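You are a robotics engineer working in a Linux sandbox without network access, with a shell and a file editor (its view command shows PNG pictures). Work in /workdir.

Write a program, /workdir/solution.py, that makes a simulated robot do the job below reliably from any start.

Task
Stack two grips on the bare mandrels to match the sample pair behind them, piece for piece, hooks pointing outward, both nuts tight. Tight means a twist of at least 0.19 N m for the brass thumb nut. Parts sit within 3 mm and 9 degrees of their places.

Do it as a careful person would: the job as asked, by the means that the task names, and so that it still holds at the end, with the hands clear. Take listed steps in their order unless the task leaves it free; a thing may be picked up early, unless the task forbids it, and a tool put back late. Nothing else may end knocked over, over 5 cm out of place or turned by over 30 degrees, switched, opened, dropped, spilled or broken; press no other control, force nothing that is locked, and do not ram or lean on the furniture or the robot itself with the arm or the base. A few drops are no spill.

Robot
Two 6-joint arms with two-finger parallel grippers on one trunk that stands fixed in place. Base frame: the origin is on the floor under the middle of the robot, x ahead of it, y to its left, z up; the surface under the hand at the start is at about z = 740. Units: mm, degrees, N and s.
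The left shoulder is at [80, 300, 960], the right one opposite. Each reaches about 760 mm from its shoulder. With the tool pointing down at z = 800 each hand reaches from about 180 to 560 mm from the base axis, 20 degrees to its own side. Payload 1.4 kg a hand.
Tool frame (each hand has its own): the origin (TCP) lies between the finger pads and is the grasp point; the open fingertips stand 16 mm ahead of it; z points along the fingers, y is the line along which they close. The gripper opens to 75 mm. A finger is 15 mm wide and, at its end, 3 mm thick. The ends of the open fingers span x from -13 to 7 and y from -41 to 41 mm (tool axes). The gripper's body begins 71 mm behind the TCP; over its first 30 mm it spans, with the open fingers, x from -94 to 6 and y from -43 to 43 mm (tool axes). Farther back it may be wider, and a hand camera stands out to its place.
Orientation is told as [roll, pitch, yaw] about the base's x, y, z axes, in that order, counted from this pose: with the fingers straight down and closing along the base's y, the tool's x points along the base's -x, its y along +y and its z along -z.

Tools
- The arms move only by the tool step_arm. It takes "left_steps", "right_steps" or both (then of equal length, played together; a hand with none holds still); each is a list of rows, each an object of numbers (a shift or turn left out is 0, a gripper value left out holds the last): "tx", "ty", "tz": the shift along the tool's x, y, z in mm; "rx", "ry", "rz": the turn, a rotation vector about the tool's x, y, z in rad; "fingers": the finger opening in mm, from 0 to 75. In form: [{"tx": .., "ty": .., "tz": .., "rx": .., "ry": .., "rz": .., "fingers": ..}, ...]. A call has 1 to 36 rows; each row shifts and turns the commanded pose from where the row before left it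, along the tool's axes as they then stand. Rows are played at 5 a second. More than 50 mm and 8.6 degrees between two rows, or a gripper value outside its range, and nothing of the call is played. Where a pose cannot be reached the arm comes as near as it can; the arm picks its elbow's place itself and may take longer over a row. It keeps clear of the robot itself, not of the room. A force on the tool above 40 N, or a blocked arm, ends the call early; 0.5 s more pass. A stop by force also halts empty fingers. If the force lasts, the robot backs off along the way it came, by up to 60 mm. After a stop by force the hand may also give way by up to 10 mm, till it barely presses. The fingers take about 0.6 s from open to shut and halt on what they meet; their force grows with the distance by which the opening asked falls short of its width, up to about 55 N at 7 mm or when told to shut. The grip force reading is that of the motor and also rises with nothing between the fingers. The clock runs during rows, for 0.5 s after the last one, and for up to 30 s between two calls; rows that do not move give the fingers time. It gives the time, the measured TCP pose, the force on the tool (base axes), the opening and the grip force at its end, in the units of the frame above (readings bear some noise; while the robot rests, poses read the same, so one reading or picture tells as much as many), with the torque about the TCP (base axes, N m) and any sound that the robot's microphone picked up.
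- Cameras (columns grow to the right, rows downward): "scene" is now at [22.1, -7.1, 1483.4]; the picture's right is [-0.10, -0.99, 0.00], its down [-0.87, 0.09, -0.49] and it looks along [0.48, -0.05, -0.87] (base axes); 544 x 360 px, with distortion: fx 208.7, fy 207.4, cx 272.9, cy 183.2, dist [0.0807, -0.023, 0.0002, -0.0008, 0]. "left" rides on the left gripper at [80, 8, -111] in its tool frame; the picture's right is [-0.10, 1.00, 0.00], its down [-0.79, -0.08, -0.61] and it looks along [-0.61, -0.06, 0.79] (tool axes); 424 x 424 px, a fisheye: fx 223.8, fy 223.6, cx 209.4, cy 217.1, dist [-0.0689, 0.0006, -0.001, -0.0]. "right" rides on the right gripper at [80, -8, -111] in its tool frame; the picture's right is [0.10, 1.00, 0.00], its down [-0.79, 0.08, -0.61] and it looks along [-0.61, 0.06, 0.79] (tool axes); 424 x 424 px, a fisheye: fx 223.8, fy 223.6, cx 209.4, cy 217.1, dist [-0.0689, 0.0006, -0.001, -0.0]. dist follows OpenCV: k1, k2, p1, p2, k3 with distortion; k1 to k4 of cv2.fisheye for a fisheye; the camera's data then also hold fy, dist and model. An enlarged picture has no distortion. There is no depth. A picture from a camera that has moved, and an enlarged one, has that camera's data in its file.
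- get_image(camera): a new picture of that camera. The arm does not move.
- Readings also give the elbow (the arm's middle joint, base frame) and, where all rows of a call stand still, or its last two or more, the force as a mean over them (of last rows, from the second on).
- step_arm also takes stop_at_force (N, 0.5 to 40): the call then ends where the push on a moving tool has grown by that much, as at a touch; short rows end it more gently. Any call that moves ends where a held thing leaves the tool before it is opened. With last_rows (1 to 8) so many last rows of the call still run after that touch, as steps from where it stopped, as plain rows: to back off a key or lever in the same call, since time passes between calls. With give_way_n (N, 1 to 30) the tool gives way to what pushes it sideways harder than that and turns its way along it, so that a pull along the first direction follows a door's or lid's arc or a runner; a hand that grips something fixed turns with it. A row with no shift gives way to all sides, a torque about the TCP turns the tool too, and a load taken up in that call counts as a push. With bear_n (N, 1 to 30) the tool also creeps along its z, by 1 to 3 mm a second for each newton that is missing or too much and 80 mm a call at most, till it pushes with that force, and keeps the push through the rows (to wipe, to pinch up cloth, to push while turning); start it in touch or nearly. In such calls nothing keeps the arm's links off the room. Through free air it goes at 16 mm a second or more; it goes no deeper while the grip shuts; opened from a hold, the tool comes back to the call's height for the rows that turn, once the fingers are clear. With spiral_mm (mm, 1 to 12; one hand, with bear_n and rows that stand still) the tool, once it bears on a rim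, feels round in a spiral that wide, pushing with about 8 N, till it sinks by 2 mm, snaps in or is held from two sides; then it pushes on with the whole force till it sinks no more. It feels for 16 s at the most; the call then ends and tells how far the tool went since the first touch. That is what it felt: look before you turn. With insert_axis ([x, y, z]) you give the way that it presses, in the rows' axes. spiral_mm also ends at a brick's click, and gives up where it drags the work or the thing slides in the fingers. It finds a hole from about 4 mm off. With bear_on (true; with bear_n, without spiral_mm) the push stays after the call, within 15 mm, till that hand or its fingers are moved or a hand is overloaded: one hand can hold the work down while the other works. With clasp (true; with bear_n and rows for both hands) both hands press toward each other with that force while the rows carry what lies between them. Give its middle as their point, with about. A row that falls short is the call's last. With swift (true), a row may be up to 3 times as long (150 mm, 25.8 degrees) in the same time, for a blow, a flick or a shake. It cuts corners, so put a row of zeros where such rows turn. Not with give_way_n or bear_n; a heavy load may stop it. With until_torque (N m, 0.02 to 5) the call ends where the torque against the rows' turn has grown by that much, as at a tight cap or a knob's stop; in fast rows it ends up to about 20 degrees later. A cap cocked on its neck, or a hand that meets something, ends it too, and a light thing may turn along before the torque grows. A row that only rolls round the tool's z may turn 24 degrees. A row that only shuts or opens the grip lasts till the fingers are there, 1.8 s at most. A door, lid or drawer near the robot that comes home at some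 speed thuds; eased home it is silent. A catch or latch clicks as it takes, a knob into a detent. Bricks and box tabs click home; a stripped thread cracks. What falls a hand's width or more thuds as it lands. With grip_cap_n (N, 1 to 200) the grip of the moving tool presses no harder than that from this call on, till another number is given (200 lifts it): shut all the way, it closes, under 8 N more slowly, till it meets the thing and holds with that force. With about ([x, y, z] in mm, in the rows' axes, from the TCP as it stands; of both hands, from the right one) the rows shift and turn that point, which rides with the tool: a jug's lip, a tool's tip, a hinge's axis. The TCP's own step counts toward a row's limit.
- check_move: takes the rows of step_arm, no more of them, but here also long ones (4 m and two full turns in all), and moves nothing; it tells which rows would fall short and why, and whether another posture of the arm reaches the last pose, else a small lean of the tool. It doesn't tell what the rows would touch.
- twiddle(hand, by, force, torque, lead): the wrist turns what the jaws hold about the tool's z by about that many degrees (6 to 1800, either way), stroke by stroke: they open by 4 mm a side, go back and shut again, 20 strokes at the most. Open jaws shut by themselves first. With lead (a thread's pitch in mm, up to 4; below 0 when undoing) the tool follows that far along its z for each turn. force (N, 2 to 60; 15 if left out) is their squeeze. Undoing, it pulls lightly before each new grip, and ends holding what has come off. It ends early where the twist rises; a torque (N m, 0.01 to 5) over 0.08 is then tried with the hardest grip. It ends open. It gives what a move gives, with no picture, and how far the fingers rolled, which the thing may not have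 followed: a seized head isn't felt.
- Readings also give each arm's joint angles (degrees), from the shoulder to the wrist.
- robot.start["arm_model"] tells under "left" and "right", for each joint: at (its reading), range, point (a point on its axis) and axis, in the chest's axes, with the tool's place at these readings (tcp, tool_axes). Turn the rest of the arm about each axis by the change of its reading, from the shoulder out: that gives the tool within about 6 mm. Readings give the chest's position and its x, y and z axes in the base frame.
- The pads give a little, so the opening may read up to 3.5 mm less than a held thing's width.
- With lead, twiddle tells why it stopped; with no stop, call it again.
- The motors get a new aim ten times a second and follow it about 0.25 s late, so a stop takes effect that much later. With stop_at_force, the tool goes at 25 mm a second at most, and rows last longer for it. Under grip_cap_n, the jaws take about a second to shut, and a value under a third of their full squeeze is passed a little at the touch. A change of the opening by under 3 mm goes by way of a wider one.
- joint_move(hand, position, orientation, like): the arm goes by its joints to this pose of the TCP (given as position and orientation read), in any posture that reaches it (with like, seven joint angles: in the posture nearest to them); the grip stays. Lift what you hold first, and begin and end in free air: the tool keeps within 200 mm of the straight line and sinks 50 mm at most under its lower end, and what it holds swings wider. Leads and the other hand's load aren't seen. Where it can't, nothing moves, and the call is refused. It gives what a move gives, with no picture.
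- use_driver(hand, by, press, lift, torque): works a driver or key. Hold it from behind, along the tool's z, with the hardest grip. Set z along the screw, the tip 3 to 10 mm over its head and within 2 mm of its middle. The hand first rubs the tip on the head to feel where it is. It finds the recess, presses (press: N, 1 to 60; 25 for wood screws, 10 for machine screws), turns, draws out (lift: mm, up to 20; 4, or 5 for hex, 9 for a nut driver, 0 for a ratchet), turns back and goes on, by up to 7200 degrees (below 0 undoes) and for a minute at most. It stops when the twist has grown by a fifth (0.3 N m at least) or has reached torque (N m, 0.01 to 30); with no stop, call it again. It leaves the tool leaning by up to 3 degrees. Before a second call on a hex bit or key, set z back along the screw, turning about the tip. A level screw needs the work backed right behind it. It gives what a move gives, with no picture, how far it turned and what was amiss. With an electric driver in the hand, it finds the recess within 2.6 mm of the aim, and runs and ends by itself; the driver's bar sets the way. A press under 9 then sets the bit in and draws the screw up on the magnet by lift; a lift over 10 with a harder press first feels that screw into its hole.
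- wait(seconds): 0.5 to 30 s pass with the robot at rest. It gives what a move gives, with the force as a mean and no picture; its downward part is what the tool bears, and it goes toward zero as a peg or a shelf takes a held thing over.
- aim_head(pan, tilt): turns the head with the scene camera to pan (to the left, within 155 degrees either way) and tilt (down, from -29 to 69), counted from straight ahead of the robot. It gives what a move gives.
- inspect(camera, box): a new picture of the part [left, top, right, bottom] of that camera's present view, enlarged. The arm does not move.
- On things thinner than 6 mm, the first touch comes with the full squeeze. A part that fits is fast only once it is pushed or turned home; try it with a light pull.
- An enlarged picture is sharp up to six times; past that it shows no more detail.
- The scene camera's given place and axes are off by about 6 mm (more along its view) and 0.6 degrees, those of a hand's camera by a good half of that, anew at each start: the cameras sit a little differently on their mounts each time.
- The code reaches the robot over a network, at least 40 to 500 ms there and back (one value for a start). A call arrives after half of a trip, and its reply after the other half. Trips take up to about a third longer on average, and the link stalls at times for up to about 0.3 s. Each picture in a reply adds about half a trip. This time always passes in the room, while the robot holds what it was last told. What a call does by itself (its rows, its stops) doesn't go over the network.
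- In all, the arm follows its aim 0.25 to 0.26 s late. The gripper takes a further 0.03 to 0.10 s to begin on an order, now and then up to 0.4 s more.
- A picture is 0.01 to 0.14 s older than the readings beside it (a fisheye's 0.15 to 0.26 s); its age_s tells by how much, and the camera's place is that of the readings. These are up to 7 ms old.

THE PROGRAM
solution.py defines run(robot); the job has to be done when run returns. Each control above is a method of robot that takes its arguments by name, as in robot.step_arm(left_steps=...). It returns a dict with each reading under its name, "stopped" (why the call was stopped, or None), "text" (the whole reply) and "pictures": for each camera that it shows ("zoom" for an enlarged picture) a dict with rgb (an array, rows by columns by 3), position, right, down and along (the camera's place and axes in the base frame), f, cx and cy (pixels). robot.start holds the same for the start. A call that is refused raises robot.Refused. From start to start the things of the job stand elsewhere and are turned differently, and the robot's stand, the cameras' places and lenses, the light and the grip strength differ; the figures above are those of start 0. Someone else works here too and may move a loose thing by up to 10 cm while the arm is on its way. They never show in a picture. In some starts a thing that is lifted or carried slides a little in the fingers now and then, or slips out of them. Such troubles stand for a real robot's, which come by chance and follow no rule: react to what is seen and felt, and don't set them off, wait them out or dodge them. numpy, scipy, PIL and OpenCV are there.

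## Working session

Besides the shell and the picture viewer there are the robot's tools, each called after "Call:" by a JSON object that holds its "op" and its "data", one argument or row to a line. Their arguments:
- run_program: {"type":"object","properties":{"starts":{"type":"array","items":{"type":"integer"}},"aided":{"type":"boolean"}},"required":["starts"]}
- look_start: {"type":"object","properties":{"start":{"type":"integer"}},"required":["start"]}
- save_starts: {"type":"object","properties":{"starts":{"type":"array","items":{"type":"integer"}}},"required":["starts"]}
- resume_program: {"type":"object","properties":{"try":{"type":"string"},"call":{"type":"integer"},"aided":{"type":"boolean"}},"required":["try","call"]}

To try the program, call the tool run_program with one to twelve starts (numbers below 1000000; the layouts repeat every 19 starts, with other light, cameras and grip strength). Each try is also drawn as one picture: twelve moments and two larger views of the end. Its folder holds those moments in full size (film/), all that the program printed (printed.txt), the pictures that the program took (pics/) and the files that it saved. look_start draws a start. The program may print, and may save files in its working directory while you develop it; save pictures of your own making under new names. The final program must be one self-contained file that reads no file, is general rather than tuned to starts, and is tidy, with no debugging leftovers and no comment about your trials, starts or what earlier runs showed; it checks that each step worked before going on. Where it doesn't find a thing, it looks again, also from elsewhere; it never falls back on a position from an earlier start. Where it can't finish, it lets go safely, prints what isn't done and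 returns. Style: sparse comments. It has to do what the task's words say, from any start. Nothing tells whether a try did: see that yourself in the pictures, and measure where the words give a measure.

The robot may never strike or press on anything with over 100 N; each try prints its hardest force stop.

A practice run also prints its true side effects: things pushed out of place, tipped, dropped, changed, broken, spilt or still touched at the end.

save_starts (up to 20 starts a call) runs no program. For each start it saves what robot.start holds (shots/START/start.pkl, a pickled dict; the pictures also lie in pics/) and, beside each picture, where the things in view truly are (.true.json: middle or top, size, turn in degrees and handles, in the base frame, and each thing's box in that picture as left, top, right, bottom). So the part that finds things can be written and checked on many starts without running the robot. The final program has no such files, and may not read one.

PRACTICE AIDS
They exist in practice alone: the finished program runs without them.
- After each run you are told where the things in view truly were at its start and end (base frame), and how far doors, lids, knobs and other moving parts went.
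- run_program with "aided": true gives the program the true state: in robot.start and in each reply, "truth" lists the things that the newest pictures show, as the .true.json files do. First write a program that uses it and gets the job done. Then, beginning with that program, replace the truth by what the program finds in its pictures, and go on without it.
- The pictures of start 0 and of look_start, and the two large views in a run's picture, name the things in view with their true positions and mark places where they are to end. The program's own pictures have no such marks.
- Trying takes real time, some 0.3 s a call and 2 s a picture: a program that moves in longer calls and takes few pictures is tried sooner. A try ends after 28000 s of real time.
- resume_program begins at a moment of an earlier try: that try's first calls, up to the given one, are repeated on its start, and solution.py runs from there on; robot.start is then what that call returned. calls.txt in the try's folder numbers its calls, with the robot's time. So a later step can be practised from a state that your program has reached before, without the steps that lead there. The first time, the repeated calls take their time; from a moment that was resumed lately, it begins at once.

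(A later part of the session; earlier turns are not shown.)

```bash
cd /workdir && cat src/i_job.py src/x_dev.py src/x_go.py fake.py dev.py
```

```text
# ------------------------------------------------------------------- the job

GRIP = 25.0


class Trouble(Exception):
    pass


def level(T):
    return at(T[0, 3], T[1, 3], TABLE_Z, yaw_of(T))


def park_pose(side):
    return round_about(side, 100 * SIDES[side], 320, 980, 10)


class Bench:
    """What is known of the things on the bench, and the looking that tells it."""

    def __init__(self, robot):
        self.robot = robot
        self.plate = self.sample = self.scene = None
        self.stacks, self.samples, self.things = [], [], []

    def fixed(self, without=None):
        """The fixture and the sample with all that is on them, but for one mandrel."""
        items = [(body, self.plate @ T) for body, T in fixture_members()[1:]] + [(PLATE, self.sample)]
        items += [piece for stack in self.stacks + self.samples for piece in stack.pieces()]
        return [(body, T) for body, T in items if not without or np.linalg.norm((T - without.foot)[:2, 3]) > 5]

    def loose(self, without=None):
        return [(t.body, t.T) for t in self.things if t is not without]

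    def room(self, thing=None, stack=None):
        return Room(self.fixed(stack) + self.loose(thing))

    def wanted(self):
        return [kind for stack in self.stacks for kind in stack.wanted]

    def close_up(self, point, focal):
        lens = self.scene.lens
        half = np.array([lens.w, lens.h]) / 2 * lens.fx / focal
        middle = np.clip(self.scene.pixels(np.array(point, float)), half, [lens.w, lens.h] - half)
        box = np.r_[middle - half, middle + half].astype(int).tolist()
        return View(self.robot.inspect(camera="scene", box=box)["pictures"]["zoom"])

    def find_plates(self, pan, tilt):
        self.robot.aim_head(pan=pan, tilt=tilt)
        self.scene = View(self.robot.get_image(camera="scene")["pictures"]["scene"])
        rough = find_labels(self.scene)
        if rough is None:
            return False
        plate = fit_plate(self.close_up(apply(rough[0], [-10, 0, 60]), 1300), fixture_members(), rough[:1])
        if plate is None:
            return False
        view = self.close_up(apply(rough[1], [-10, 0, 65]), 1400)
        sample = fit_plate(view, fixture_members()[:2], [rough[1], plate @ at(x=(inv(plate) @ rough[1])[0, 3])])
        if sample is None:
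            return False
        readings = {side: read_stack(view, sample @ at(y=s * MANDREL_Y)) for side, s in SIDES.items()}
        self.plate, self.sample = plate, sample
        self.samples = [Stack(sample, side, kinds, len(kinds)) for side, (kinds, _) in readings.items()]
        self.stacks = [Stack(plate, side, kinds) for side, (kinds, _) in readings.items()]
        return all(cost < 7 for _, cost in readings.values())

    def survey(self):
        """Find all loose parts anew with the head's camera."""
        fixed, sightings = self.fixed(), []
        for x in (375, 650):
            for y in (-390, 0, 390):
                sightings += find_things(self.close_up([x, self.plate[1, 3] + y, TABLE_Z + 10], 900), fixed)
        self.things = sort_out(sightings, self.wanted())

    def sight_fixture(self, arm, close=None, held=()):
        """Correct an arm's idea of its own pose from a look at the fixture."""
        pieces = [(body, inv(self.plate) @ T) for stack in self.stacks for body, T in stack.pieces()]
        body = Group(fixture_members() + pieces)
        views = [v.behind(self.loose() + list(held), 2) for v in (arm.wide(), close) if v]
        T = self.plate
        if arm.slack.spread(arm.read, inv(arm.T) @ T)[:3].max() > 4:
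            starts = search(views[0], body, [T @ at(yaw=a) for a in (-6, -3, 0, 3, 6)], 36, 2, 4)
            T = max((refine(views[:1], body, X, (15, 15, 15, 4, 4, 4), (6, 5, 4, 3, 2, 1)) for X in starts),
                    key=lambda f: f.merit).T
        else:
            T = refine(views[:1], body, T, (4, 4, 4, 1, 1, 1), (4, 3, 2, 1.5, 1)).T
        fit = refine(views, body, T, (4, 4, 4, 1, 1, 1), (4, 3, 2, 1.5, 1, 1))
        if fit.score > 0.3:
            arm.learn(fit, self.plate, (0.1, 0.1, 0.1, 0.03, 0.03, 0.03))
        return fit.score > 0.3

    def sight_thing(self, arm, thing, reach):
        """Bring a thing's pose, and the arm's idea of its own, up to date from the hand's camera."""
        spread = arm.slack.spread(arm.read, inv(arm.T) @ thing.T)
        view = arm.zoom(thing.middle, 32 + reach).behind(self.fixed() + self.loose(thing))
        turns = [(0, 0, a) for a in (-12, -6, 6, 12) if thing.kind != NUT]
        fit = locate(view, thing.body, thing.T, (8, 8, 3, 1, 1, 10 if turns else 0.1), reach, turns)
        if fit.score < 0.36:
            return False
        miss = np.linalg.norm((fit.T - thing.T)[:2, 3])
        loose = 4 if miss < 2.5 * math.hypot(4, spread[:2].max()) and reach > 8 else 100
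        thing.T = level(arm.learn(fit, at(*thing.T[:2, 3], TABLE_Z, yaw_of(fit.T)), (loose, loose, 0.2, 0.1, 0.1, 100)))
        return True


class Hand:
    """An arm at work on the bench, and what it holds."""

    def __init__(self, robot, side, bench):
        self.arm, self.side, self.bench = Arm(robot, side), side, bench
        self.thing = self.H = None
        self.parked = False

    def balls(self):
        balls = hand_balls(self.side, round(max(self.arm.width, self.arm.opening)))
        return np.vstack([balls, load_balls(self.thing, self.H)]) if self.thing else balls

    def sure(self, stop):
        if stop:
            raise Trouble(f"the {self.side} arm stopped: {stop}")

    def travel(self, T):
        arm = self.arm
        poses = route(self.bench.room(), self.side, arm.T, T, self.balls(), self.thing is not None)
        if poses is None:
            raise Trouble(f"no free way for the {self.side} arm")
        self.parked = False
        self.sure(arm.follow(paced(poses, arm.T, 34 if self.thing else 45)))

    def park(self):
        if not self.parked:
            self.travel(park_pose(self.side))
            self.parked = True

    def get_bearings(self):
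        """Look at the fixture from a few sides, to learn how the arm's readings err."""
        arm, plate = self.arm, self.bench.plate[:3, 3]
        bearing = azimuth(self.side, plate)
        distance = math.hypot(plate[0] - 60, plate[1] - 300 * SIDES[self.side])
        seen = 0
        for aside, back, z, lean in ((0, 170, 985, 10), (-55, 110, 960, 20), (55, 110, 960, 20)):
            T = pose(tool_axes(bearing + aside, lean), plate * [1, 1, 0] + rot("z", bearing + aside) @ [-back, 0, z])
            while arm.margin(T) < 15 and distance > 400:
                T = shifted(T, -20 * outward(self.side, T[:3, 3]))
            if arm.margin(T) >= 15:
                self.travel(T)
                seen += self.bench.sight_fixture(arm)
        return seen > 0

    def feel_held(self):
        if abs(self.arm.width + 1.5 - span(self.thing, self.H)) > 6:
            raise Trouble(f"the {self.thing.name} is not between the fingers")

    def sight_held(self):
        """See how the held thing sits in the fingers; give back the picture."""
        arm, body = self.arm, self.thing.body
        self.feel_held()
        T = arm.T @ self.H
        view = arm.zoom(apply(T, body.points.mean(0) * [1, 1, 0.3]), 48 if self.thing.shape == "pommel" else 42)
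        spin = 0.1 if self.thing.kind == NUT else 4
        fit = refine([view], body, T, (2, 2, 2, 1.5, 1.5, spin))
        turns = [a * self.H[1, :3] for a in (-24, -12, 12, 24)]
        slid = locate(view, body, T, (5, 5, 5, 10, 10, 3 * spin), 10, turns)
        if slid.score > 1.12 * fit.score:
            fit = slid
        if fit.score < 0.3:
            raise Trouble(f"the {self.thing.name} is not seen in the fingers")
        self.H = inv(arm.T) @ fit.T
        return view

    def pick(self, grasp):
        arm, bench, thing = self.arm, self.bench, grasp.thing
        near, far = grasp.way
        arm.opening = grasp.opening
        self.travel(shifted(grasp.pose(), far))
        before = thing.T
        if not bench.sight_thing(arm, thing, 20):
            raise Trouble(f"the {thing.name} is not where it was")
        if grasp.weigh(bench.room(thing)) == NO_WAY or np.linalg.norm((thing.T - before)[:2, 3]) > 22:
            return False
        near, far = grasp.way
        self.sure(arm.correct(shifted(grasp.pose(), far)) if np.linalg.norm((thing.T - before)[:2, 3]) > 4 else None)
        self.sure(arm.correct(shifted(grasp.pose(), near), 12))
        if not bench.sight_thing(arm, thing, 6):
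            self.sure(arm.glide(shifted(grasp.pose(), far)))
            raise Trouble(f"the {thing.name} is not where it was")
        G = grasp.pose()
        arm.settle(shifted(G, near), (1.5, 1.5, 4), 2)
        self.sure(arm.correct(G, 4))
        arm.settle(G, (1.5, 1.5, 1.5), 3)
        if arm.T[2, 3] - G[2, 3] > 4:
            self.sure(arm.glide(shifted(G, far)))
            raise Trouble(f"something is under the fingers at the {thing.name}")
        arm.set_fingers(0, grip_cap_n=GRIP)
        self.thing, self.H = thing, inv(arm.T) @ thing.T
        self.H[1, 3] += -apply(self.H, thing.body.points)[:, 1].max() + span(thing, self.H) / 2
        bench.things.remove(thing)
        self.sure(arm.follow(between(G, shifted(G, 1.6 * near), 7) + between(shifted(G, 1.6 * near), shifted(G, far), 14)))
        self.sight_held()
        return True

    def let_go(self):
        thing = self.thing
        self.arm.set_fingers(min(self.arm.width + 18, OPEN), 2)
        self.thing = None
        return thing

    def put(self, takers=()):
        arm, bench = self.arm, self.bench
        _, spot = put_down(bench.room(), bench.plate, arm, self.thing, self.H, takers)
        if spot is None:
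            raise Trouble(f"no room to put the {self.thing.name} down")
        near, far = spot.way
        self.travel(shifted(spot.T @ inv(self.H), far))
        self.sight_held()
        G = spot.T @ inv(self.H)
        self.sure(arm.correct(shifted(G, near), 12))
        self.sure(arm.correct(shifted(G, -4 * UP), 3))
        self.thing.T = level(arm.T @ self.H)
        bench.things.append(self.let_go())
        self.sure(arm.follow(between(G, shifted(G, near), 6) + between(shifted(G, near), shifted(G, far), 14)))

    def depth(self, stack):
        """How far the held thing's underside is below the mandrel's tip."""
        return TIP_Z - (inv(stack.foot) @ self.arm.T @ self.H)[2, 3]

    def over(self, stack, yaw, height):
        return stack.foot @ at(z=TIP_Z + height, yaw=yaw) @ inv(self.H)

    def line_up(self, stack, yaw):
        """Bring the held thing's hole right over the mandrel's tip."""
        arm, bench = self.arm, self.bench
        for height in (15, 7):
            self.sure(arm.correct(self.over(stack, yaw, height)))
            view = self.sight_held()
            if not bench.sight_fixture(arm, view, [(self.thing.body, arm.T @ self.H)]):
                raise Trouble("the fixture is not seen from the hand")
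        arm.settle(self.over(stack, yaw, 4), (0.45, 0.7, 2), 5)

    def press_in(self, stack, goal, push, wiggles):
        """Lower the held thing to a depth, wiggling it where it is held up; tell whether it got there."""
        arm = self.arm
        down = shifted(arm.aim, -(goal + push - self.depth(stack) + max(arm.read[2, 3] - arm.aim[2, 3] - 4, 0) * -1) * UP)
        self.sure(arm.play(between(arm.aim, down, 3.5)))
        for x, y, yaw in wiggles:
            if self.depth(stack) > goal - 2:
                break
            axis = pose(stack.foot[:3, :3], (arm.T @ self.H)[:3, 3])
            self.sure(arm.play(between(arm.aim, axis @ at(x, y, 0, yaw) @ inv(axis) @ down, 1.5, 2)))
        return self.depth(stack) > goal - 2

    def thread(self, stack):
        """Thread the held thing onto the stack; tell whether it could be done from this grasp."""
        arm, bench = self.arm, self.bench
        cost, yaw, depth = threading(bench.room(None, stack), arm, stack, self.thing, self.H)
        if cost == NO_WAY:
            return False
        self.travel(self.over(stack, yaw, HOVER))
        self.sight_held()
        if threading(bench.room(None, stack), arm, stack, self.thing, self.H)[0] == NO_WAY:
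            return False
        across = [(0, s * d, 0) for d in (1.5, 3, 4.5) for s in (1, -1)]
        round_it = [(r * math.cos(a), r * math.sin(a), 0) for r in (1.5, 3) for a in np.arange(6) * np.pi / 3]
        along = [(2, 0, 3), (-2, 0, -3), (-2, 0, 5), (2, 0, -5), (4, 0, 0), (-4, 0, 0), (0, 0, 8), (0, 0, -8)]
        for _ in range(3):
            self.line_up(stack, yaw)
            if self.thing.kind == NUT:
                on = self.press_in(stack, 10, 14, round_it)
            else:
                on = self.press_in(stack, 7, 3, across) and self.press_in(stack, min(depth, 33), 3, along)
            if on:
                break
            self.sure(arm.glide(self.over(stack, yaw, HOVER), 6))
        else:
            return False
        if self.thing.kind != NUT:
            self.sure(arm.play(between(arm.aim, shifted(arm.aim, (self.depth(stack) - depth) * UP), 7)))
        self.let_go()
        stack.count += 1
        self.sure(arm.glide(self.over(stack, yaw, HOVER), 14))
        return True


class Job:
    def __init__(self, robot):
        self.bench = Bench(robot)
        self.hands = {side: Hand(robot, side, self.bench) for side in SIDES}
        self.arms = [hand.arm for hand in self.hands.values()]

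    def use(self, side):
        for hand in self.hands.values():
            if hand.side != side:
                hand.park()
        return self.hands.get(side)

    def prepare(self):
        for hand in self.hands.values():
            hand.arm.find_fingers()
            hand.arm.jump(park_pose(hand.side))
            hand.parked = True
        if not any(self.bench.find_plates(*head) for head in ((0, 58), (20, 52), (-20, 52), (0, 45))):
            raise Trouble("the fixture and the sample were not found")
        self.bench.survey()
        for side in SIDES:
            self.use(side).get_bearings()

    def options(self, stack, thing):
        """The best way to start bringing a thing to a stack: its cost, the grasp, and who may take over."""
        bench = self.bench
        room = bench.room(thing)
        direct = direct_grasps(bench.room(thing, stack), self.arms, stack, thing)
        ways = [(cost, grasp, None) for cost, grasp in cheapest(direct, lambda g: g.weigh(room))]
        if not ways or ways[0][0] > 5 + min(g.cost for g in direct):
            for arm in self.arms:
                for cost, grasp in cheapest(any_grasps([arm], thing), lambda g: g.weigh(room)):
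                    ways.append((cost + 4 + put_down(room, bench.plate, arm, thing, grasp.H, direct)[0], grasp, direct))
        return min(ways, key=lambda w: w[0], default=(NO_WAY, None, None))

    def step(self):
        bench = self.bench
        choices = [(*self.options(stack, thing), stack) for stack in bench.stacks for thing in bench.things
                   if stack.wanted[:1] == [thing.kind]]
        cost, grasp, takers, stack = min(choices, key=lambda c: c[0], default=(NO_WAY, None, None, None))
        if cost == NO_WAY:
            raise Trouble("no way to get the next piece")
        hand = self.use(grasp.arm.side)
        if hand.pick(grasp) and (takers or not hand.thread(stack)):
            hand.put(takers or direct_grasps(bench.room(None, stack), self.arms, stack, hand.thing))


import pickle, time, os, traceback, io
np.set_printoptions(precision=1,suppress=True,linewidth=220)
LOGF=open('log.txt','w'); CALLS=[0]; NOW=[0.0]; TRUTH=[None]; NS=[0]; T0=time.time()
def log(*a): print('%4d %6.1f'%(CALLS[0],NOW[0]),*a,file=LOGF,flush=True)
def bgr(a): return np.ascontiguousarray(a[:,:,::-1])
def snap(tag,view,items):
    NS[0]+=1; im=bgr((255*(view.rgb/255)**.7).astype(np.uint8))
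    for b,T in items:
        for u in view.outline(b,T)[1]: x,y=np.round(u).astype(int); im[y,x]=(0,255,0)
    cv2.putText(im,'%d c%d %s'%(NS[0],CALLS[0],tag),(3,14),0,.45,(0,255,255),1); cv2.imwrite('d%04d.jpg'%NS[0],im,[cv2.IMWRITE_JPEG_QUALITY,85]); return 'd%04d'%NS[0]
class Proxy:
    def __init__(s,r): s.r=r; s.start=r.start; s.Refused=r.Refused
    def __getattr__(s,n):
        f=getattr(s.r,n)
        def g(**k):
            CALLS[0]+=1; r=f(**k); NOW[0]=r.get('t',NOW[0]); TRUTH[0]=r.get('truth') or TRUTH[0]
            if r.get('sound') or r.get('stopped'): log('   !!',r.get('sound'),r.get('stopped'))
            return r
        return g
def wrapm(cls,name,before=None,after=None):
    f=getattr(cls,name)
    def g(self,*a,**k):
        if before: before(self,*a,**k)
        r=f(self,*a,**k)
        if after: after(r,self,*a,**k)
        return r
    setattr(cls,name,g)
def state(A): return 'T %s lag %s %s F %s Mz %.2f w %.1f'%(A.T[:3,3],A.read[:3,3]-A.aim[:3,3],np.degrees(logm(A.read[:3,:3]@A.aim[:3,:3].T)),A.force,A.torque[2],A.width)
wrapm(Arm,'play',after=lambda r,A,aims,**k: log('      play',A.side[0],len(aims),state(A)))
FITS=[]
_refine=refine
def refine(views,body,T,*a,**k):
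    f=_refine(views,body,T,*a,**k); f.views,f.body=views,body; FITS.append(f); del FITS[:-30]; return f
_locate=locate
LOC=[None]
def locate(*a,**k): LOC[0]=f=_locate(*a,**k); return f
def sd(f): return np.sqrt(np.diag(np.linalg.inv(f.info/9+1e-6*np.eye(6))))
def a_fix(r,B,arm,*a,**k):
    f=FITS[-1]; log('   fixture',r,'%.2f'%f.score,'off',offset(B.plate,f.T),[snap('fix',v,[(f.body,f.T)]) for v in PRE])
PRE=[]
_learn=Arm.learn
def learn(self,fit,*a,**k): return _learn(self,fit,*a,**k)
def a_fix(r,B,arm,*a,**k):
    f=FITS[-1]; log('   fixture',r,'%.2f'%f.score,'off',offset(B.plate,f.T),[snap('fix',v,[(f.body,f.T)]) for v in f.views])
wrapm(Bench,'sight_fixture',after=a_fix)
OLD=[None]
def a_thing(r,B,arm,thing,*a,**k):
    f=LOC[0]; log('   see',thing.name,r,'%.2f'%f.score,'off',offset(OLD[0],f.T),'->',offset(OLD[0],thing.T)[[0,1,5]],snap(thing.name,f.views[0],[(f.body,f.T)]))
wrapm(Bench,'sight_thing',lambda B,arm,thing,*a,**k:OLD.__setitem__(0,thing.T),a_thing)
_held=Hand.sight_held
def sight_held(h,*a,**k):
    H=h.H; LOC[0]=None
    try: return _held(h,*a,**k)
    finally:
        if LOC[0]: log('   held %.2f %.2f'%(FITS[-5].score,LOC[0].score),'moved',offset(H,h.H),snap('held',LOC[0].views[0],[(h.thing.body,h.arm.T@h.H)]))
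Hand.sight_held=sight_held
wrapm(Hand,'pick',lambda h,g:log('PICK',h.side,g.thing.name,g.thing.T[:2,3],'%.0f'%yaw_of(g.thing.T),g.style,g.play,'way',g.way))
wrapm(Hand,'put',lambda h,*a:log('PUT',h.thing.name),lambda r,h,*a:log('   put at',h.bench.things[-1].T[:2,3]))
wrapm(Hand,'thread',lambda h,s:log('THREAD',h.thing.name,s.side),lambda r,h,s:log('   threaded',r))
wrapm(Hand,'press_in',lambda h,s,*a:log('   press from',offset(s.foot@at(z=TIP_Z),h.arm.T@h.H)),lambda r,h,s,*a:log('   pressed',r,offset(s.foot@at(z=TIP_Z),h.arm.T@h.H)))
wrapm(Hand,'let_go',lambda h:log('   let go',(h.arm.T@h.H)[:3,3]))
wrapm(Bench,'survey',after=lambda r,B:log('SURVEY',len(B.things),[(t.name,*t.T[:2,3].astype(int).tolist(),int(t.merit)) for t in B.things]))
def save(job):
    B=job.bench
    d=dict(plate=B.plate,sample=B.sample,scene=(B.scene.lens.__dict__,B.scene.C),stacks=[s.__dict__ for s in B.stacks],samples=[s.__dict__ for s in B.samples],things=[(t.kind,t.T) for t in B.things],
           hands={s:(h.parked,{k:v for k,v in h.arm.__dict__.items() if k not in('robot','slack','lens')},h.arm.lens.__dict__,h.arm.slack.__dict__) for s,h in job.hands.items()})
    pickle.dump(d,open('s%04d.pkl'%CALLS[0],'wb'))
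def make(cls,d): o=cls.__new__(cls); o.__dict__.update(d); return o
def load(robot,fn):
    d=pickle.load(open(fn,'rb')); job=make(Job,{}); B=job.bench=Bench(robot); B.plate,B.sample=d['plate'],d['sample']
    B.scene=make(View,dict(lens=make(Lens,d['scene'][0]),C=d['scene'][1],screens=[]))
    B.stacks=[make(Stack,s) for s in d['stacks']]; B.samples=[make(Stack,s) for s in d['samples']]; B.things=[Thing(*t) for t in d['things']]; job.hands={}
    for s,(parked,a,lens,slack) in d['hands'].items():
        arm=make(Arm,dict(a,robot=robot,lens=make(Lens,lens),slack=make(Slack,slack)))
        job.hands[s]=make(Hand,dict(arm=arm,side=s,bench=B,thing=None,H=None,parked=parked))
    job.arms=[h.arm for h in job.hands.values()]; CALLS[0]=int(fn[-8:-4]); return job
wrapm(Job,'step',lambda j:(save(j),log('STEP real %.0f'%(time.time()-T0),[s.count for s in j.bench.stacks])))
def run(robot):
    robot=Proxy(robot); job=Job(robot); job.prepare()
    try:
        for k in range(6): job.step()
    except Trouble as e: log('TROUBLE',e); print(e)
from dev import *
import time
SEQ={'left':[('brass','ferrule'),('black','ring'),('white','ring'),('dark','long block'),('white','ring'),('black','ring'),('dark','pommel'),('brass','ring'),NUT],
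'right':[('steel','ferrule'),('red','ring'),('pale','short block'),('black','ring'),('pale','short block'),('red','ring'),('pale','pommel'),NUT]}
ROWS=[0]; LINES=[]
def make(cls,d): o=cls.__new__(cls); o.__dict__.update(d); return o
def play(s,aims,**k):
    ROWS[0]+=len(aims)+4; s.aim=s.read=aims[-1]
    s.width=s.opening if s.opening else span(s.hand.thing,s.hand.H) if s.hand.thing else 28
Arm.play=play
Slack.true=lambda s,T:T; Slack.reading=lambda s,T,r=0:T
Bench.sight_thing=lambda *a,**k:True; Bench.sight_fixture=lambda *a,**k:True; Hand.sight_held=lambda s:setattr(s.arm,'width',span(s.thing,s.H))
_pick=Hand.pick
def pick(h,g): LINES.append('%s %s (%d,%d) %s p%d c%.1f'%(h.side[0],g.thing.name,*g.thing.T[:2,3],g.style,g.play,g.weigh(h.bench.room(g.thing)))); return _pick(h,g)
Hand.pick=pick
_sw=shortest_way
def shortest_way(room,side,nodes,balls,c,l):
    if c<24: LINES.append('   route retry %d'%c)
    return _sw(room,side,nodes,balls,c,l)
def build(F,S,things):
    job=make(Job,{}); B=job.bench=Bench(None); B.plate,B.sample=F,S; B.things=things
    B.stacks=[Stack(F,s,SEQ[s]) for s in SIDES]; B.samples=[Stack(S,s,SEQ[s],len(SEQ[s])) for s in SIDES]; job.hands={}
    for s in SIDES:
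        arm=make(Arm,dict(side=s,slack=Slack(s),read=park_pose(s),aim=park_pose(s),opening=75,width=75))
        job.hands[s]=arm.hand=make(Hand,dict(arm=arm,side=s,bench=B,thing=None,H=None,parked=True))
    job.arms=[h.arm for h in job.hands.values()]; return job
if __name__=='__main__':
  for n in map(int,sys.argv[2:]):
    F,S,th=pickle.load(open('v/lay%d.pkl'%n,'rb')); job=build(F,S,[Thing(k,T) for k,T in th]); ROWS[0]=0; LINES.clear(); t0=time.time(); err=''
    try:
        for s in SIDES: job.use(s).get_bearings()
        for k in range(60):
            if job.bench.wanted(): job.step()
    except Trouble as e: err=str(e)
    if sys.argv[1]=='v': print('\n'.join(LINES))
    print(n,[s.count for s in job.bench.stacks],'picks',sum(l[0]!=' ' for l in LINES),'retries',sum(l[0]==' ' for l in LINES),'sim %.0f s'%(ROWS[0]/5),'cpu %.0f'%(time.time()-t0),err)
import glob, json, sys, pickle
for f in sorted(glob.glob('/workdir/src/[a-w]_*.py')): exec(compile(open(f).read(),f,'exec'))
exec(open('/workdir/src/x_base.py').read())
from mont import mont
np.set_printoptions(precision=2,suppress=True,linewidth=200)
def loadpic(fn):
    p=json.load(open(fn.replace('.png','.json'))); p['rgb']=cv2.imread(fn)[:,:,::-1].copy(); return p
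def bgr(a): return np.ascontiguousarray(a[:,:,::-1])
def rectify(pic,C,O,ex,ey,w,h,res):
    u,v=np.meshgrid((np.arange(int(w/res))+.5)*res-w/2,(np.arange(int(h/res))+.5)*res-h/2)
    X=np.asarray(O,float)+u[...,None]*np.asarray(ex,float)+v[...,None]*np.asarray(ey,float)
    uv=Lens(pic).project(apply(inv(C),X)).astype(np.float32)
    return bgr(cv2.remap(pic['rgb'],uv[...,0],uv[...,1],cv2.INTER_CUBIC))
def grid(im,res,step):
    h,w=im.shape[:2]; o=im.copy()
    for k in range(-40,41):
        x=int(round(w/2+k*step/res)); y=int(round(h/2+k*step/res))
        cv2.line(o,(x,0),(x,h),(255,255,0) if k else (0,0,255),1); cv2.line(o,(0,y),(w,y),(255,255,0) if k else (0,0,255),1)
    return cv2.addWeighted(im,.75,o,.25,0)
def draw(view,items,scale=1,gamma=1):
    im=bgr((255*(view.rgb/255)**gamma).astype(np.uint8)); im=cv2.resize(im,None,fx=scale,fy=scale,interpolation=cv2.INTER_CUBIC)
    for it in items:
        col=it[2] if len(it)>2 else (0,255,0)
        for u in view.outline(it[0],it[1])[1]:
            x,y=np.round((u+.5)*scale-.5).astype(int); im[y:y+1+(scale>1),x:x+1+(scale>1)]=col
    return im
def shape_of(name):
    return 'nut' if 'nut' in name else 'pommel' if 'pommel' in name else 'ferrule' if 'ferrule' in name else 'long block' if 'dark grip' in name else 'short block' if 'pale grip' in name else 'ring'
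def true_pose(t,hook=12.5):
    T=pose(rot('z',t['yaw']),t['centre'])
    return T@pose(None,[-hook if 'pommel' in t['name'] else 0,0,-t['size'][2]/2])
def fit_params(build,par,sig,obs,psig,iters=6,widths=(3,2,1.5,1.2,1,1),verbose=True):
    """build(par,k)->body ; obs = list of [views,T]; joint fit of shape parameters and poses"""
    names=list(par); x0=np.array([par[n] for n in names],float); x=x0.copy(); sg=np.array([sig.get(n,1.) for n in names]); anchors=[o[1] for o in obs]
    for it in range(iters):
        H=np.diag(1/sg**2); g=-(x-x0)/sg**2; wd=widths[min(it,len(widths)-1)]; sc=[]
        for k,o in enumerate(obs):
            b=build(dict(zip(names,x)),k); f=refine(o[0],b,o[1],psig,widths=(wd,wd),anchor=anchors[k]); o[1]=T=f.T; sc.append(f.score)
            bs=[build(dict(zip(names,x+0.05*e)),k) for e in np.eye(len(x))]
            Js=[];Jp=[];G=[];Ws=[]
            for v in o[0]:
                P,uv,n,W=v.outline(b,T); gap,st=v.edge_offsets(uv,n,wd)
                Jp.append(np.stack([((v.pixels(apply(moved(T,.01*e),P))-uv)*n).sum(1)/.01 for e in np.eye(6)],1))
                cols=[]
                for b2 in bs:
                    P2,u2,n2,_=v.outline(b2,T); d,i=spatial.cKDTree(P2).query(P)
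                    cols.append(np.where((d<.6)&(abs((n2[i]*n).sum(1))>.995),((u2[i]-uv)*n).sum(1)/.05,0).clip(-40,40))
                Js.append(np.stack(cols,1)); G.append(gap); Ws.append(W*st**2/(1+(gap/wd)**2)**2)
            Js,Jp,G,Ws=map(np.concatenate,(Js,Jp,G,Ws)); pr=np.diag(1/np.array(psig,float)**2)
            A=Jp.T@(Jp*Ws[:,None])+pr; B=Jp.T@(Js*Ws[:,None]); gp=Jp.T@(Ws*G)-pr@offset(anchors[k],T)
            H+=Js.T@(Js*Ws[:,None])-B.T@np.linalg.solve(A,B); g+=Js.T@(Ws*G)-B.T@np.linalg.solve(A,gp)
        x=x+np.linalg.solve(H,g)
    if verbose: print(' '.join('%s=%.2f(%.2f)'%a for a in zip(names,x,np.sqrt(np.diag(np.linalg.inv(H))))),'score %.3f'%np.mean(sc))
    return dict(zip(names,x))
```

View /workdir/start0/pics/000_scene.png

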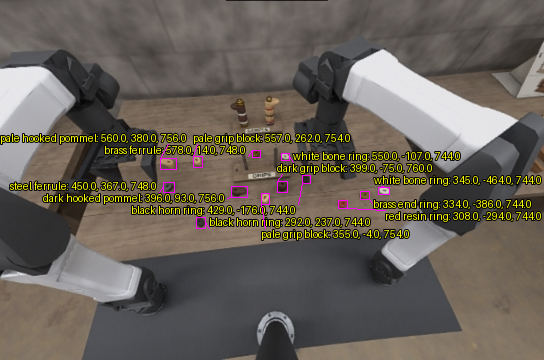

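```bash
cd /workdir && ls runs | tail -20; ls runs/019_start0 | head -30; sed -n 1,140p runs/019_start0/log.txt | cut -c1-200
```

```text
009_start24
009_start25
009_start26
009_start27
009_start28
010_start0
011_start0
012_start0
013_start0
014_start0
015_start0
015_start2
015_start3
016_start0
017_start0
018_start0
019_start0
019_start1
019_start2
020_start2
calls.txt
d0001.jpg
d0002.jpg
d0003.jpg
d0004.jpg
d0005.jpg
d0006.jpg
d0007.jpg
d0008.jpg
d0009.jpg
d0010.jpg
d0011.jpg
d0012.jpg
d0013.jpg
d0014.jpg
d0015.jpg
d0016.jpg
d0017.jpg
film
film.png
log.txt
pics
printed.txt
s0027.pkl
s0051.pkl
solution.py
  14    6.5 SURVEY 17 [('dark long block', 406, -82, 63), ('red ring', 315, -304, 55), ('red ring', 576, -259, 51), ('brass nut', 729, -297, 50), ('dark pommel', 404, 98, 50), ('brass ferrule', 586, 7
  15   32.9       play l 26 T [362.2  91.7 986.2] lag [-0.5  1.7  1.2] [-0.1  0.1  0.3] F [-2.2  1.8 -1.8] Mz 0.01 w 74.8
  16   32.9    fixture True 0.56 off [  1.2 -15.2   6.8  -2.7  -4.   -2. ] ['d0001']
  17   36.5       play l 12 T [445.3 128.  961.3] lag [-1.7  0.5  1.3] [ 0.2 -0.2  0.2] F [-2.7  0.5 -2. ] Mz 0.01 w 74.8
  18   36.5    fixture True 0.56 off [ 1.6  8.1  3.2 -0.2 -1.4  0.5] ['d0002']
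  19   41.5       play l 19 T [370.7 -14.4 959.6] lag [-0.3  2.1 -0.4] [-0.1  0.5 -0.1] F [-5.1  5.6 -2.8] Mz 0.01 w 74.8
  20   41.5    fixture True 0.59 off [-0.8 -1.1  1.9 -0.8 -1.   0.2] ['d0003']
  21   48.5       play l 30 T [  4.4 616.7 979.5] lag [ 0.   1.5 -0.5] [-0.3  0.  -0.2] F [-0.8  4.5  2.4] Mz 0.07 w 74.8
  22   54.3       play r 25 T [ 360.  -102.   985.6] lag [-0.6 -1.2  0.6] [ 0.2 -0.1 -0.1] F [-1.2  0.1  1.5] Mz -0.09 w 75.0
  23   54.3    fixture True 0.52 off [-11.1  14.9  -4.4   1.7   0.2   0.6] ['d0004']
  24   58.0       play r 12 T [357.9 -10.2 960.3] lag [ 0.8 -1.5  0.3] [ 0.1  0.  -0.1] F [-5.7 -5.9 -2.6] Mz -0.03 w 75.0
  25   58.0    fixture True 0.55 off [-1.9  1.5 -1.8  0.4 -0.6 -0.3] ['d0005']
  26   63.1       play r 19 T [ 462.3 -132.3  960.2] lag [-0.3 -0.1  0.2] [-0.4 -0.3 -0. ] F [0.5 0.7 1.3] Mz -0.04 w 75.0
  27   63.1    fixture True 0.50 off [ 3.8 -0.2  4.6  0.9 -0.4 -0.4] ['d0006']
  27   63.1 STEP real 69 [0, 0]
  28   70.4       play r 28 T [   5.6 -615.9  978.9] lag [ 1.2 -0.7 -1.1] [ 0.4 -0.1  0.5] F [-0.6 -6.5  1.2] Mz 0.02 w 75.0
  28   70.4 PICK left brass ferrule [586.2   7.2] 122 (180, 30, 4.5, 0) 10 way (array([ 0.,  0., 12.]), array([ 0. ,  0. , 39.4]))
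  29   77.8       play l 33 T [583.4  10.7 804.1] lag [ 0.  -1.2  3.1] [-0.1 -0.2  0.3] F [ 8.4 -2.7  0.7] Mz -0.03 w 48.1
  30   77.8    see brass ferrule True 0.62 off [ 0.1  0.3  0.9 -0.3 -0.   1. ] -> [0.2 0.4 1. ] d0007
  31   79.4       play l 3 T [582.7  12.8 775.1] lag [ 0.  -0.2  4.6] [-0.1 -0.1 -0.1] F [-2.2  0.6  1.2] Mz 0.01 w 48.1
  32   79.4    see brass ferrule True 0.54 off [ 1.6 -0.1 -0.7 -0.3  0.3  0.3] -> [ 1.5 -0.3  0.3] d0008
  33   81.2       play l 4 T [582.1  12.8 761.5] lag [-0.1 -0.6  4.5] [-0.2 -0.1 -0.3] F [-1.3  0.6  1.6] Mz -0.01 w 48.1
  34   83.0       play l 1 T [582.8  14.4 759.2] lag [0.7 1.  2.2] [-0.1 -0.1  0.2] F [ 4.9 -2.2  2.9] Mz 0.05 w 26.8
  35   84.6       play l 5 T [578.   15.  791.7] lag [-4.   1.7 -9.5] [0.4 0.9 0.2] F [ 0.8 -1.1 -1.7] Mz -0.02 w 26.8
  36   84.6    held 0.66 0.66 moved [ 1.   0.9  0.3 -0.1  0.4  0.5] d0009
  36   84.6 THREAD brass ferrule left
  37   88.4       play l 14 T [501.5  57.2 945.5] lag [-1.5 -0.9  0.6] [ 0.1 -0.  -0.2] F [ 9.7 -3.3  2.7] Mz 0.01 w 26.7
  38   88.4    held 0.70 0.70 moved [ 0.4  0.  -0.7  0.  -0.1  0.1] d0010
  39   89.7       play l 2 T [502.6  58.3 933.2] lag [-1.8 -0.3 -1. ] [ 0.3  0.4 -0.1] F [ 4.2 -1.3  1.7] Mz 0.01 w 26.8
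  40   89.7    held 0.68 0.68 moved [-0.7  0.7  0.7 -0.1  0.1 -0.2] d0011
  41   89.7    fixture True 0.48 off [ 1.6  1.1  1.9 -0.9 -0.7  0.4] ['d0012', 'd0013']
  42   91.2       play l 2 T [503.2  58.6 920.6] lag [-2.2 -0.2 -6.5] [ 0.4  0.8 -0.1] F [ 9.8 -3.6  1.8] Mz -0.01 w 26.8
  43   91.2    held 0.67 0.67 moved [ 0.  -0.1 -0.6  0.   0.1  0. ] d0014
  44   91.2    fixture True 0.48 off [ 0.5  1.7  2.  -0.3 -0.4  0.2] ['d0015', 'd0016']
  45   92.7       play l 1 T [503.3  57.9 923.4] lag [-2.4 -0.7 -6.6] [ 0.6  1.  -0.3] F [ 3.  -2.4  0. ] Mz 0.01 w 26.8
  45   92.7    press from [-0.4  0.3  3.9  0.2 -0.1 -0.2]
  46   94.1       play l 4 T [502.4  58.6 909.4] lag [-3.2 -0.1 -6.8] [ 0.7  1.2 -0.2] F [ 2.9 -1.8 -0.6] Mz 0.01 w 26.8
  46   94.1    pressed True [  0.3   1.3 -10.2   0.3  -0.2  -0.1]
  46   94.1    press from [  0.3   1.3 -10.2   0.3  -0.2  -0.1]
  47   96.3       play l 8 T [503.   58.1 889.3] lag [-2.5 -0.7 -1. ] [ 0.2  0.5 -0.3] F [1.9 0.1 0.3] Mz -0.02 w 26.8
  48   97.3       play l 2 T [502.6  58.3 884.2] lag [-2.7 -2.4 -6. ] [-0.2  1.  -0.7] F [-0.5 -0.4 -1.6] Mz -0.03 w 26.7
  48   97.3    pressed True [ -0.2   0.8 -35.3   0.1   0.5   2.5]
  49   99.7       play l 9 T [502.1  58.7 832.4] lag [-2.8 -2.4  2.5] [-0.5  0.5 -0.7] F [-1.4  0.   0.2] Mz -0.03 w 26.8
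  49   99.7    let go [500.9  53.2 813. ]
  50  101.3       play l 2 T [502.1  58.6 830.5] lag [-2.8 -2.5  0.6] [-0.5  0.3 -0.6] F [ 0.7 -1.2  0.9] Mz -0.04 w 44.8
  51  103.7       play l 9 T [504.   58.2 947.8] lag [ 0.4 -0.   2.4] [-0.2 -0.6  0. ] F [-5.4  1.3 -1.7] Mz 0.03 w 44.8
  51  103.7    threaded True
  51  103.7 STEP real 99 [1, 0]
  51  103.7 PICK left black ring [297.1 230.2] 33 (0, 25, 3.0, 0) 10 way (array([ 0.,  0., 12.]), array([ 0. ,  0. , 32.8]))
  52  110.7       play l 22 T [295.9 224.4 794.1] lag [ 2.  -3.7  1. ] [ 0.2  1.2 -1.9] F [ 1.4 -0.2 -1.1] Mz -0.01 w 48.0
  53  110.7    see black ring False 0.04 off [5.8 1.2 0.7 0.  0.  0.1] -> [0. 0. 0.] d0017
  53  110.7 TROUBLE the black ring is not where it was
```

```bash
cd /workdir && sed -n 15,200p runs/019_start2/log.txt | cut -c1-170 | head -150
```

```text
  27   75.7 STEP real 76 [0, 0]
  27   75.7 PICK right steel ferrule [354.2   2.6] 106 (0, 30, 4.5, 0) 5 way (array([ 0.,  0., 12.]), array([ 0. ,  0. , 39.4]))
  28   81.2       play r 10 T [358.9  -4.6 804.2] lag [ 3.  -1.9  3.2] [-0.  -0.6  0. ] F [ 5.   3.2 -0.6] Mz -0.01 w 37.9
  29   81.2    see steel ferrule True 0.63 off [ 6.5  5.5 -3.   0.2 -0.3  1.2] -> [5.3 3.9 1.3] d0007
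  30   83.4       play r 3 T [349.5   2.1 799.7] lag [ 1.8 -1.1  1.9] [-0.1 -0.3  0.1] F [-1.  -1.1  1. ] Mz 0.03 w 37.9
  31   84.9       play r 3 T [350.3   3.1 772.5] lag [1.5 0.7 0.8] [ 0.  -0.2 -0. ] F [-1.8 -2.4  2.1] Mz 0.04 w 37.9
  32   84.9    see steel ferrule True 0.62 off [ 0.5 -0.5 -1.   0.5 -0.4 -0.3] -> [ 0.4 -0.5 -0.3] d0008
  33   87.1       play r 3 T [350.9   2.3 763.6] lag [1.4 1.2 2.7] [-0.  -0.2  0.1] F [ 0.3 -0.4  0.3] Mz 0.00 w 37.9
  34   88.2       play r 1 T [350.5   1.6 760.8] lag [0.9 0.9 2. ] [-0.2  0.   0.2] F [ 0.  -0.4  1.2] Mz 0.00 w 37.9
  35   89.9       play r 1 T [351.5   2.6 761.3] lag [1.9 1.9 2.4] [ 0.3 -0.4  0. ] F [0.7 0.6 2. ] Mz -0.03 w 27.0
  36   91.7       play r 5 T [350.    2.1 794.1] lag [-1.   0.3 -6.9] [-0.2  0.5  0.1] F [-0.5  1.1 -1.8] Mz 0.02 w 27.0
  37   91.7    held 0.63 0.65 moved [-2.7  0.1  1.3 -0.2 -0.1  0.1] d0009
  37   91.7 THREAD steel ferrule right
  38   96.2       play r 14 T [496.  -56.4 944.9] lag [-0.8  0.  -1. ] [-0.   0.2  0.4] F [-4.3 -1.2 -1.8] Mz 0.04 w 27.0
  39   96.2    held 0.70 0.70 moved [-1.   0.4  0.5  0.2  0.1 -0.4] d0010
  40   98.1       play r 2 T [495.9 -54.5 932.3] lag [-2.   1.1 -3.2] [-0.3  0.6  0.2] F [-7.  -3.6 -2.6] Mz 0.07 w 27.0
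  41   98.1    held 0.68 0.68 moved [-0.7 -0.5 -0.1  0.   0.1 -0.2] d0011
  42   98.1    fixture True 0.50 off [-2.7  1.8  5.6 -0.5  0.5  0.7] ['d0012', 'd0013']
  43  100.7       play r 1 T [498.9 -57.  930. ] lag [ 0.1 -1.   0.1] [-0.1 -0.1 -0.4] F [-4.6 -1.7 -1. ] Mz -0.07 w 27.0
  44  100.7    held 0.69 0.69 moved [ 1.   0.6 -0.3  0.   0.   0.2] d0014
  45  100.7    fixture True 0.53 off [ 0.1 -1.9  1.8 -0.3 -0.2 -0. ] ['d0015', 'd0016']
  46  103.3       play r 2 T [497.4 -55.6 922.4] lag [ 0.2 -0.8 -1.4] [-0.3  0.  -0.2] F [ 2.2  1.1 -0.2] Mz 0.01 w 27.0
  46  103.3    press from [  -0.2    0.     2.5    0.4   -0.2 -179.9]
  47  105.0       play r 4 T [496.2 -56.1 907.8] lag [-1.  -1.3 -3.5] [-0.4  0.3 -0.3] F [2.8 0.7 0.1] Mz 0.00 w 27.0
  47  105.0    pressed True [   0.3   -1.3  -12.1    0.5   -0.6 -179.9]
  47  105.0    press from [   0.3   -1.3  -12.1    0.5   -0.6 -179.9]
  48  107.3       play r 7 T [497.3 -54.  888.9] lag [0.1 0.7 1.4] [ 0.4 -0.  -0. ] F [-2.  -0.1  0.2] Mz -0.01 w 27.0
  49  108.5       play r 2 T [497.1 -54.4 888.3] lag [-0.8  2.4  0.9] [ 0.6 -0.1  0.1] F [-4.4 -0.5 -1.1] Mz -0.04 w 27.0
  49  108.5    pressed True [  -1.7   -0.3  -31.6   -0.9    0.1 -176.5]
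  50  111.4       play r 10 T [497.1 -53.7 830.7] lag [-0.9  2.9  7. ] [ 0.8 -0.2  0.3] F [0.4 0.6 1.9] Mz 0.00 w 27.0
  50  111.4    let go [496.3 -51.6 810.8]
  51  113.0       play r 2 T [496.9 -54.  829.3] lag [-1.1  2.6  5.6] [ 0.8 -0.3  0.4] F [-0.3  0.3  0.9] Mz -0.03 w 45.0
  52  115.8       play r 9 T [497.6 -55.7 948.5] lag [0.3 0.2 2.6] [ 0.3 -0.3  0.5] F [0.7 0.1 0. ] Mz 0.03 w 45.0
  52  115.8    threaded True
  52  115.8 STEP real 108 [0, 1]
  52  115.8 PICK right red ring [ 302.5 -105.3] -1 (0, 30, 3.0, 0) 10 way (array([ 0.,  0., 12.]), array([ 0. ,  0. , 32.9]))
  53  122.1       play r 19 T [ 304.6 -103.2  807.4] lag [ 6.3  2.1 14.4] [-0.7  1.9  2.6] F [-0.6 -2.6  1.4] Mz 0.08 w 47.8
  54  122.1    see red ring True 0.61 off [-0.2 -1.  -0.6  0.   0.5 -1.1] -> [-0.1 -0.8 -1.1] d0017
  55  123.9       play r 4 T [ 304.9 -102.4  806.7] lag [13.   5.8 48.8] [-1.3  3.8  6.1] F [0.6 0.1 0. ] Mz 0.08 w 47.8
  56  123.9    see red ring True 0.56 off [-0.1 -0.   0.1 -0.4  0.6  0.3] -> [-0.2 -0.1  0.3] d0018
  57  125.6       play r 6 T [ 304.9 -102.7  806.6] lag [19.9  9.2 83.1] [-1.9  5.7  9.3] F [ 0.3 -0.4  0.8] Mz 0.04 w 47.8
  58  126.6       play r 6 T [ 304.9 -102.8  806.6] lag [ 26.9  12.5 117.4] [-2.6  7.6 12.5] F [ 0.3 -0.2  0.5] Mz -0.02 w 47.8
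  59  127.7       play r 12 T [ 304.9 -102.8  806.6] lag [ 33.8  15.9 163.6] [-3.2  9.5 15.6] F [1.2 0.6 1. ] Mz 0.01 w 47.8
  60  128.7       play r 8 T [ 304.8 -102.8  806.6] lag [ 40.6  19.3 209.8] [-3.8 11.4 18.8] F [0.8 0.8 0.4] Mz 0.05 w 47.8
  61  129.8       play r 8 T [ 304.8 -102.8  806.5] lag [ 47.4  22.6 255.9] [-4.4 13.2 22. ] F [0.3 0.1 0.8] Mz 0.02 w 47.8
  62  130.8       play r 8 T [ 304.8 -102.8  806.5] lag [ 54.3  26.  302. ] [-5.  15.1 25.2] F [0.  0.3 0. ] Mz 0.01 w 47.8
  63  135.4       play r 20 T [ 391.5  -30.1 1041.8] lag [ 93.1  76.9 249.3] [-5.1 13.2 22.7] F [-4.4 -3.  -4.3] Mz -0.01 w 47.8
  63  135.4 TROUBLE something is under the fingers at the red ring
```

```bash
cd /workdir && cat k20.py; cat src/x_chk.py; cat src/x_four.py; cat src/x_three.py
```

```text
from dev import *
out=pickle.load(open('runs/020_start2/chk.pkl','rb'))
out.append((pose(tool_axes(-1,30),(304,-103,765)),'x'))
bad=np.array(['every row' not in t for T,t in out]); hb=hand_balls('right',75)
B=np.array([np.vstack([np.c_[apply(T,hb[:,:3]),hb[:,3]],arm_balls('right',T)]) for T,t in out])
res=[]
for X in range(120,260,10):
  for Z in range(730,900,10):
    g=(np.hypot(np.maximum(B[...,0]-X,0),np.maximum(B[...,2]-Z,0))+np.minimum(np.maximum(B[...,0]-X,B[...,2]-Z),0)-B[...,3]).min(1)
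    for th in range(-10,60,5):
        res.append((3*(bad&(g>=th)).sum()+(~bad&(g<th)).sum(),(bad&(g>=th)).sum(),X,Z,th))
res.sort(); print(res[:8])
_,_,X,Z,th=res[0]
g=(np.hypot(np.maximum(B[...,0]-X,0),np.maximum(B[...,2]-Z,0))+np.minimum(np.maximum(B[...,0]-X,B[...,2]-Z),0)-B[...,3]).min(1)
for (T,t),b,gg in zip(out,bad,g):
    if b!=(gg<th): print(b,int(gg),T[:3,3].astype(int),'hd %4d lean %3d'%(wrap(yaw_of(T)+180),180-tilt_of(T)),joints_for('right',T)[0].astype(int),apply(T,CAMERA*[1,-1,1]).astype(int),t[85:125])
def run(robot):
    A=Arm(robot,'right'); L=Arm(robot,'left'); L.jump(park_pose('left')); A.jump(pose(tool_axes(0,20),(380,-250,900)))
    def chk(T):
        rows=[]; last=A.aim
        for X in [T]:
            D=inv(last)@X; rows.append(dict(zip(("tx","ty","tz","rx","ry","rz"),map(float,[*D[:3,3],*logm(D[:3,:3])]))))
        return robot.check_move(right_steps=rows)
    r=chk(pose(tool_axes(-1,30),(304,-103,765))); print(r)
    r=chk(pose(tool_axes(-1,30),(400,-103,765))); print(r)
    rng=np.random.default_rng(1); out=[]
    while len(out)<500:
        p=np.array([rng.uniform(230,420),rng.uniform(-520,120),rng.choice([760,790,850,950])]); T=pose(tool_axes(azimuth('right',p)+rng.uniform(-110,110),rng.uniform(-10,50)),p)
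        if reach_margin('right',T)<3: continue
        out.append((T,chk(T)['text']))
    pickle.dump(out,open('chk.pkl','wb'))
def run(robot):
    L,R,F,truth,zoom=setup(robot)
    for A in (L,R):
        s=SIDES[A.side]; foot=np.array([60,300*s])
        def rad(t): return np.linalg.norm(np.array(t['centre'][:2])-foot)
        def free(t): return min([np.linalg.norm(np.subtract(t['centre'],u['centre'])[:2]) for u in truth if u is not t]+[np.hypot(t['centre'][0]-F[0,3],t['centre'][1]-F[1,3])-130])
        cand=[t for t in truth if shape_of(t['name'])=='ring' and 370<rad(t)<520 and t['centre'][1]*s>0]
        A.jump(pose(tool_axes(-s*30,15),(400,s*170,945))); sight_fixture(A,F)
        if A is R and robot.start['head pan, tilt'][0]<0:
            for hd,ln,z in ((0,25,905),(-68,25,905),(0,45,760),(90,0,760)):
                A.jump(pose(tool_axes(hd-30,ln),(60+400*math.cos(-.5236),-300+400*math.sin(-.5236),945)))
                P=[A.aim]+[pose(A.aim[:3,:3],(60+r*math.cos(-.5236),-300+r*math.sin(-.5236),z)) for r in np.arange(440,700,2)]
                P=[P[0]]+[T for T in P[1:] if 25>joints_for('right',T)[1]>-8][:35]
                rows=[dict(zip(("tx", "ty", "tz", "rx", "ry", "rz"),map(float,[*(inv(a)@b)[:3,3],*logm((inv(a)@b)[:3,:3])]))) for a,b in zip(P,P[1:])]
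                print('spare',np.array([joints_for('right',T)[1] for T in P[1:]])); print(robot.check_move(right_steps=rows)['text'][:600])
            A.jump(pose(tool_axes(-s*30,15),(400,s*170,945)))
        if not cand: park(A); continue
        t=max(cand,key=free); P=true_pose(t); hd=math.degrees(math.atan2(P[1,3]-foot[1],P[0,3]-foot[0])); print('ring',t['name'],rad(t),free(t))
        A.opening=55; first=True
        for lean in (20,0,10,30,40,48):
            X=grasp_pose(P,hd,lean,0)
            if A.margin(shifted(X,[0,0,30]))<8: continue
            if first: A.jump(shifted(grasp_pose(P,hd,35,0),[0,0,150])); first=False
            A.glide(shifted(X,[0,0,25]),20)
            f,v=see_part(A,'ring',P,'t',sig=(8,8,8,2,2,8),reach=90); P=level(A.learn(f,level(f.T),[100,100,.2,.1,.1,100]))
            X=grasp_pose(P,hd,lean,0)
            A.glide(shifted(X,[0,0,8])); A.glide(shifted(X,[0,0,-5]),2)
            f,v=see_part(A,'ring',P,'t',reach=10); LOG.append(('ring',v.rgb.astype(np.uint8),vars(v.lens),v.C,f.T,A.T,A.width))
            P2=A.learn(f,level(f.T),[100,100,.1,.1,.1,100])
            print('TOUCH lean',lean,'F',A.force[2],'lag',(A.read-A.aim)[2,3].round(1),'tips',apply(inv(f.T)@A.T,[[6.5,28,16],[6.5,-28,16],[-4,28,16],[-4,-28,16]])[:,2],apply(A.T,[[6.5,28,16],[6.5,-28,16]])[:,2]-740)
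            A.glide(shifted(X,[0,0,25]),20)
        A.glide(shifted(A.T,[0,0,100]),20); park(A)
    pickle.dump(LOG,open('log.pkl','wb'))
    print('\n'*30)
def run(robot):
    A,F,H=resume(robot,'right','/workdir/runs/011_start0/state.pkl'); F=shifted(F,[0,0,1])
    c=apply(F,[0,-60,134])
    def G(hd,z,lean=25):
        R=tool_axes(hd,lean); return pose(R,c+[0,0,z]-R@[0,0,16])
    A.jump(shifted(G(80,0),[0,0,40])); A.opening=40
    nut=pose(None,c)
    def look(tag):
        nonlocal nut
        v=A.zoom(c,38); body=Group([(SHAPES['nut'],np.eye(4))],[(b,inv(nut)@T) for b,T in A.screens()])
        f=max((refine([v],body,T,[3,3,3,1,1,.1],anchor=nut) for T in search(v,body,[nut],40,2,2)),key=lambda f:f.score)
        snap(tag,v,[(body,f.T)]); LOG.append((tag,v.rgb.astype(np.uint8),v.lens,v.C,f.T,A.T,A.width))
        print(tag,'%.2f'%f.score,offset(pose(None,c),f.T),[(t['centre'],t['yaw']) for t in robot.get_image(camera='scene')['truth'] if 'nut' in t['name']] if tag!='x' else '')
        return f,v
    f,v=look('x'); sight_fixture(A,F,[(SHAPES['nut'],f.T)],v)
    A.glide(G(80,5)); A.settle(G(80,5),[.7,.7,2]); look('pre'); zz=5
    for s in range(22):
        A.set_fingers(0,grip_cap_n=20); show(A,'shut')
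        turn(A,c,-120); show(A,'cw'); hard=A.torque[2]>.25
        A.set_fingers(36); A.follow([G(h,zz) for h in np.arange(-40,81,7.5)]); A.settle(G(80,zz),[1,1,2],2)
        if s%3==2 or hard: f,v=look('s%d'%s); zz=5+f.T[2,3]-c[2]
        if hard: break
    pickle.dump((0,F,A.slack.x,A.slack.P,A.slack.q,A.mount_fix,H,A.aim),open('state.pkl','wb'))
    A.glide(shifted(A.T,[0,0,40]))
    P=at(308,-294,740,115); P=shifted(P,[4.5,-7,0])
    A.opening=50
    for lean in (0,20,40,-20,10,30):
        X=grasp_pose(P,0,lean,0)
        A.glide(shifted(X,[0,0,170]),30) if lean==0 else None
        A.glide(shifted(X,[0,0,25]),20)
        f,v=see_part(A,'ring',P,'t'); P=level(A.learn(f,level(f.T),[100,100,.2,.1,.1,100]))
        X=grasp_pose(P,0,lean,0)
        A.glide(shifted(X,[0,0,8])); A.glide(shifted(X,[0,0,-5]),2); show(A,'touch%d'%lean,X)
        f,v=see_part(A,'ring',P,'t',reach=10); LOG.append(('ring',v.rgb.astype(np.uint8),v.lens,v.C,f.T,A.T,A.width))
        P2=A.learn(f,level(f.T),[100,100,.1,.1,.1,100]); show(A,'   now',X)
        print('   tips in ring frame',apply(inv(f.T)@A.T,[[6.5,25,16],[6.5,-25,16],[-4,25,16],[-4,-25,16]])[:,2])
        A.glide(shifted(X,[0,0,25]),20)
    for l in LOG: l[2].__class__=Lens
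    pickle.dump([(a,b,vars(c),d,e,f,g) for a,b,c,d,e,f,g in LOG],open('log.pkl','wb'))
```

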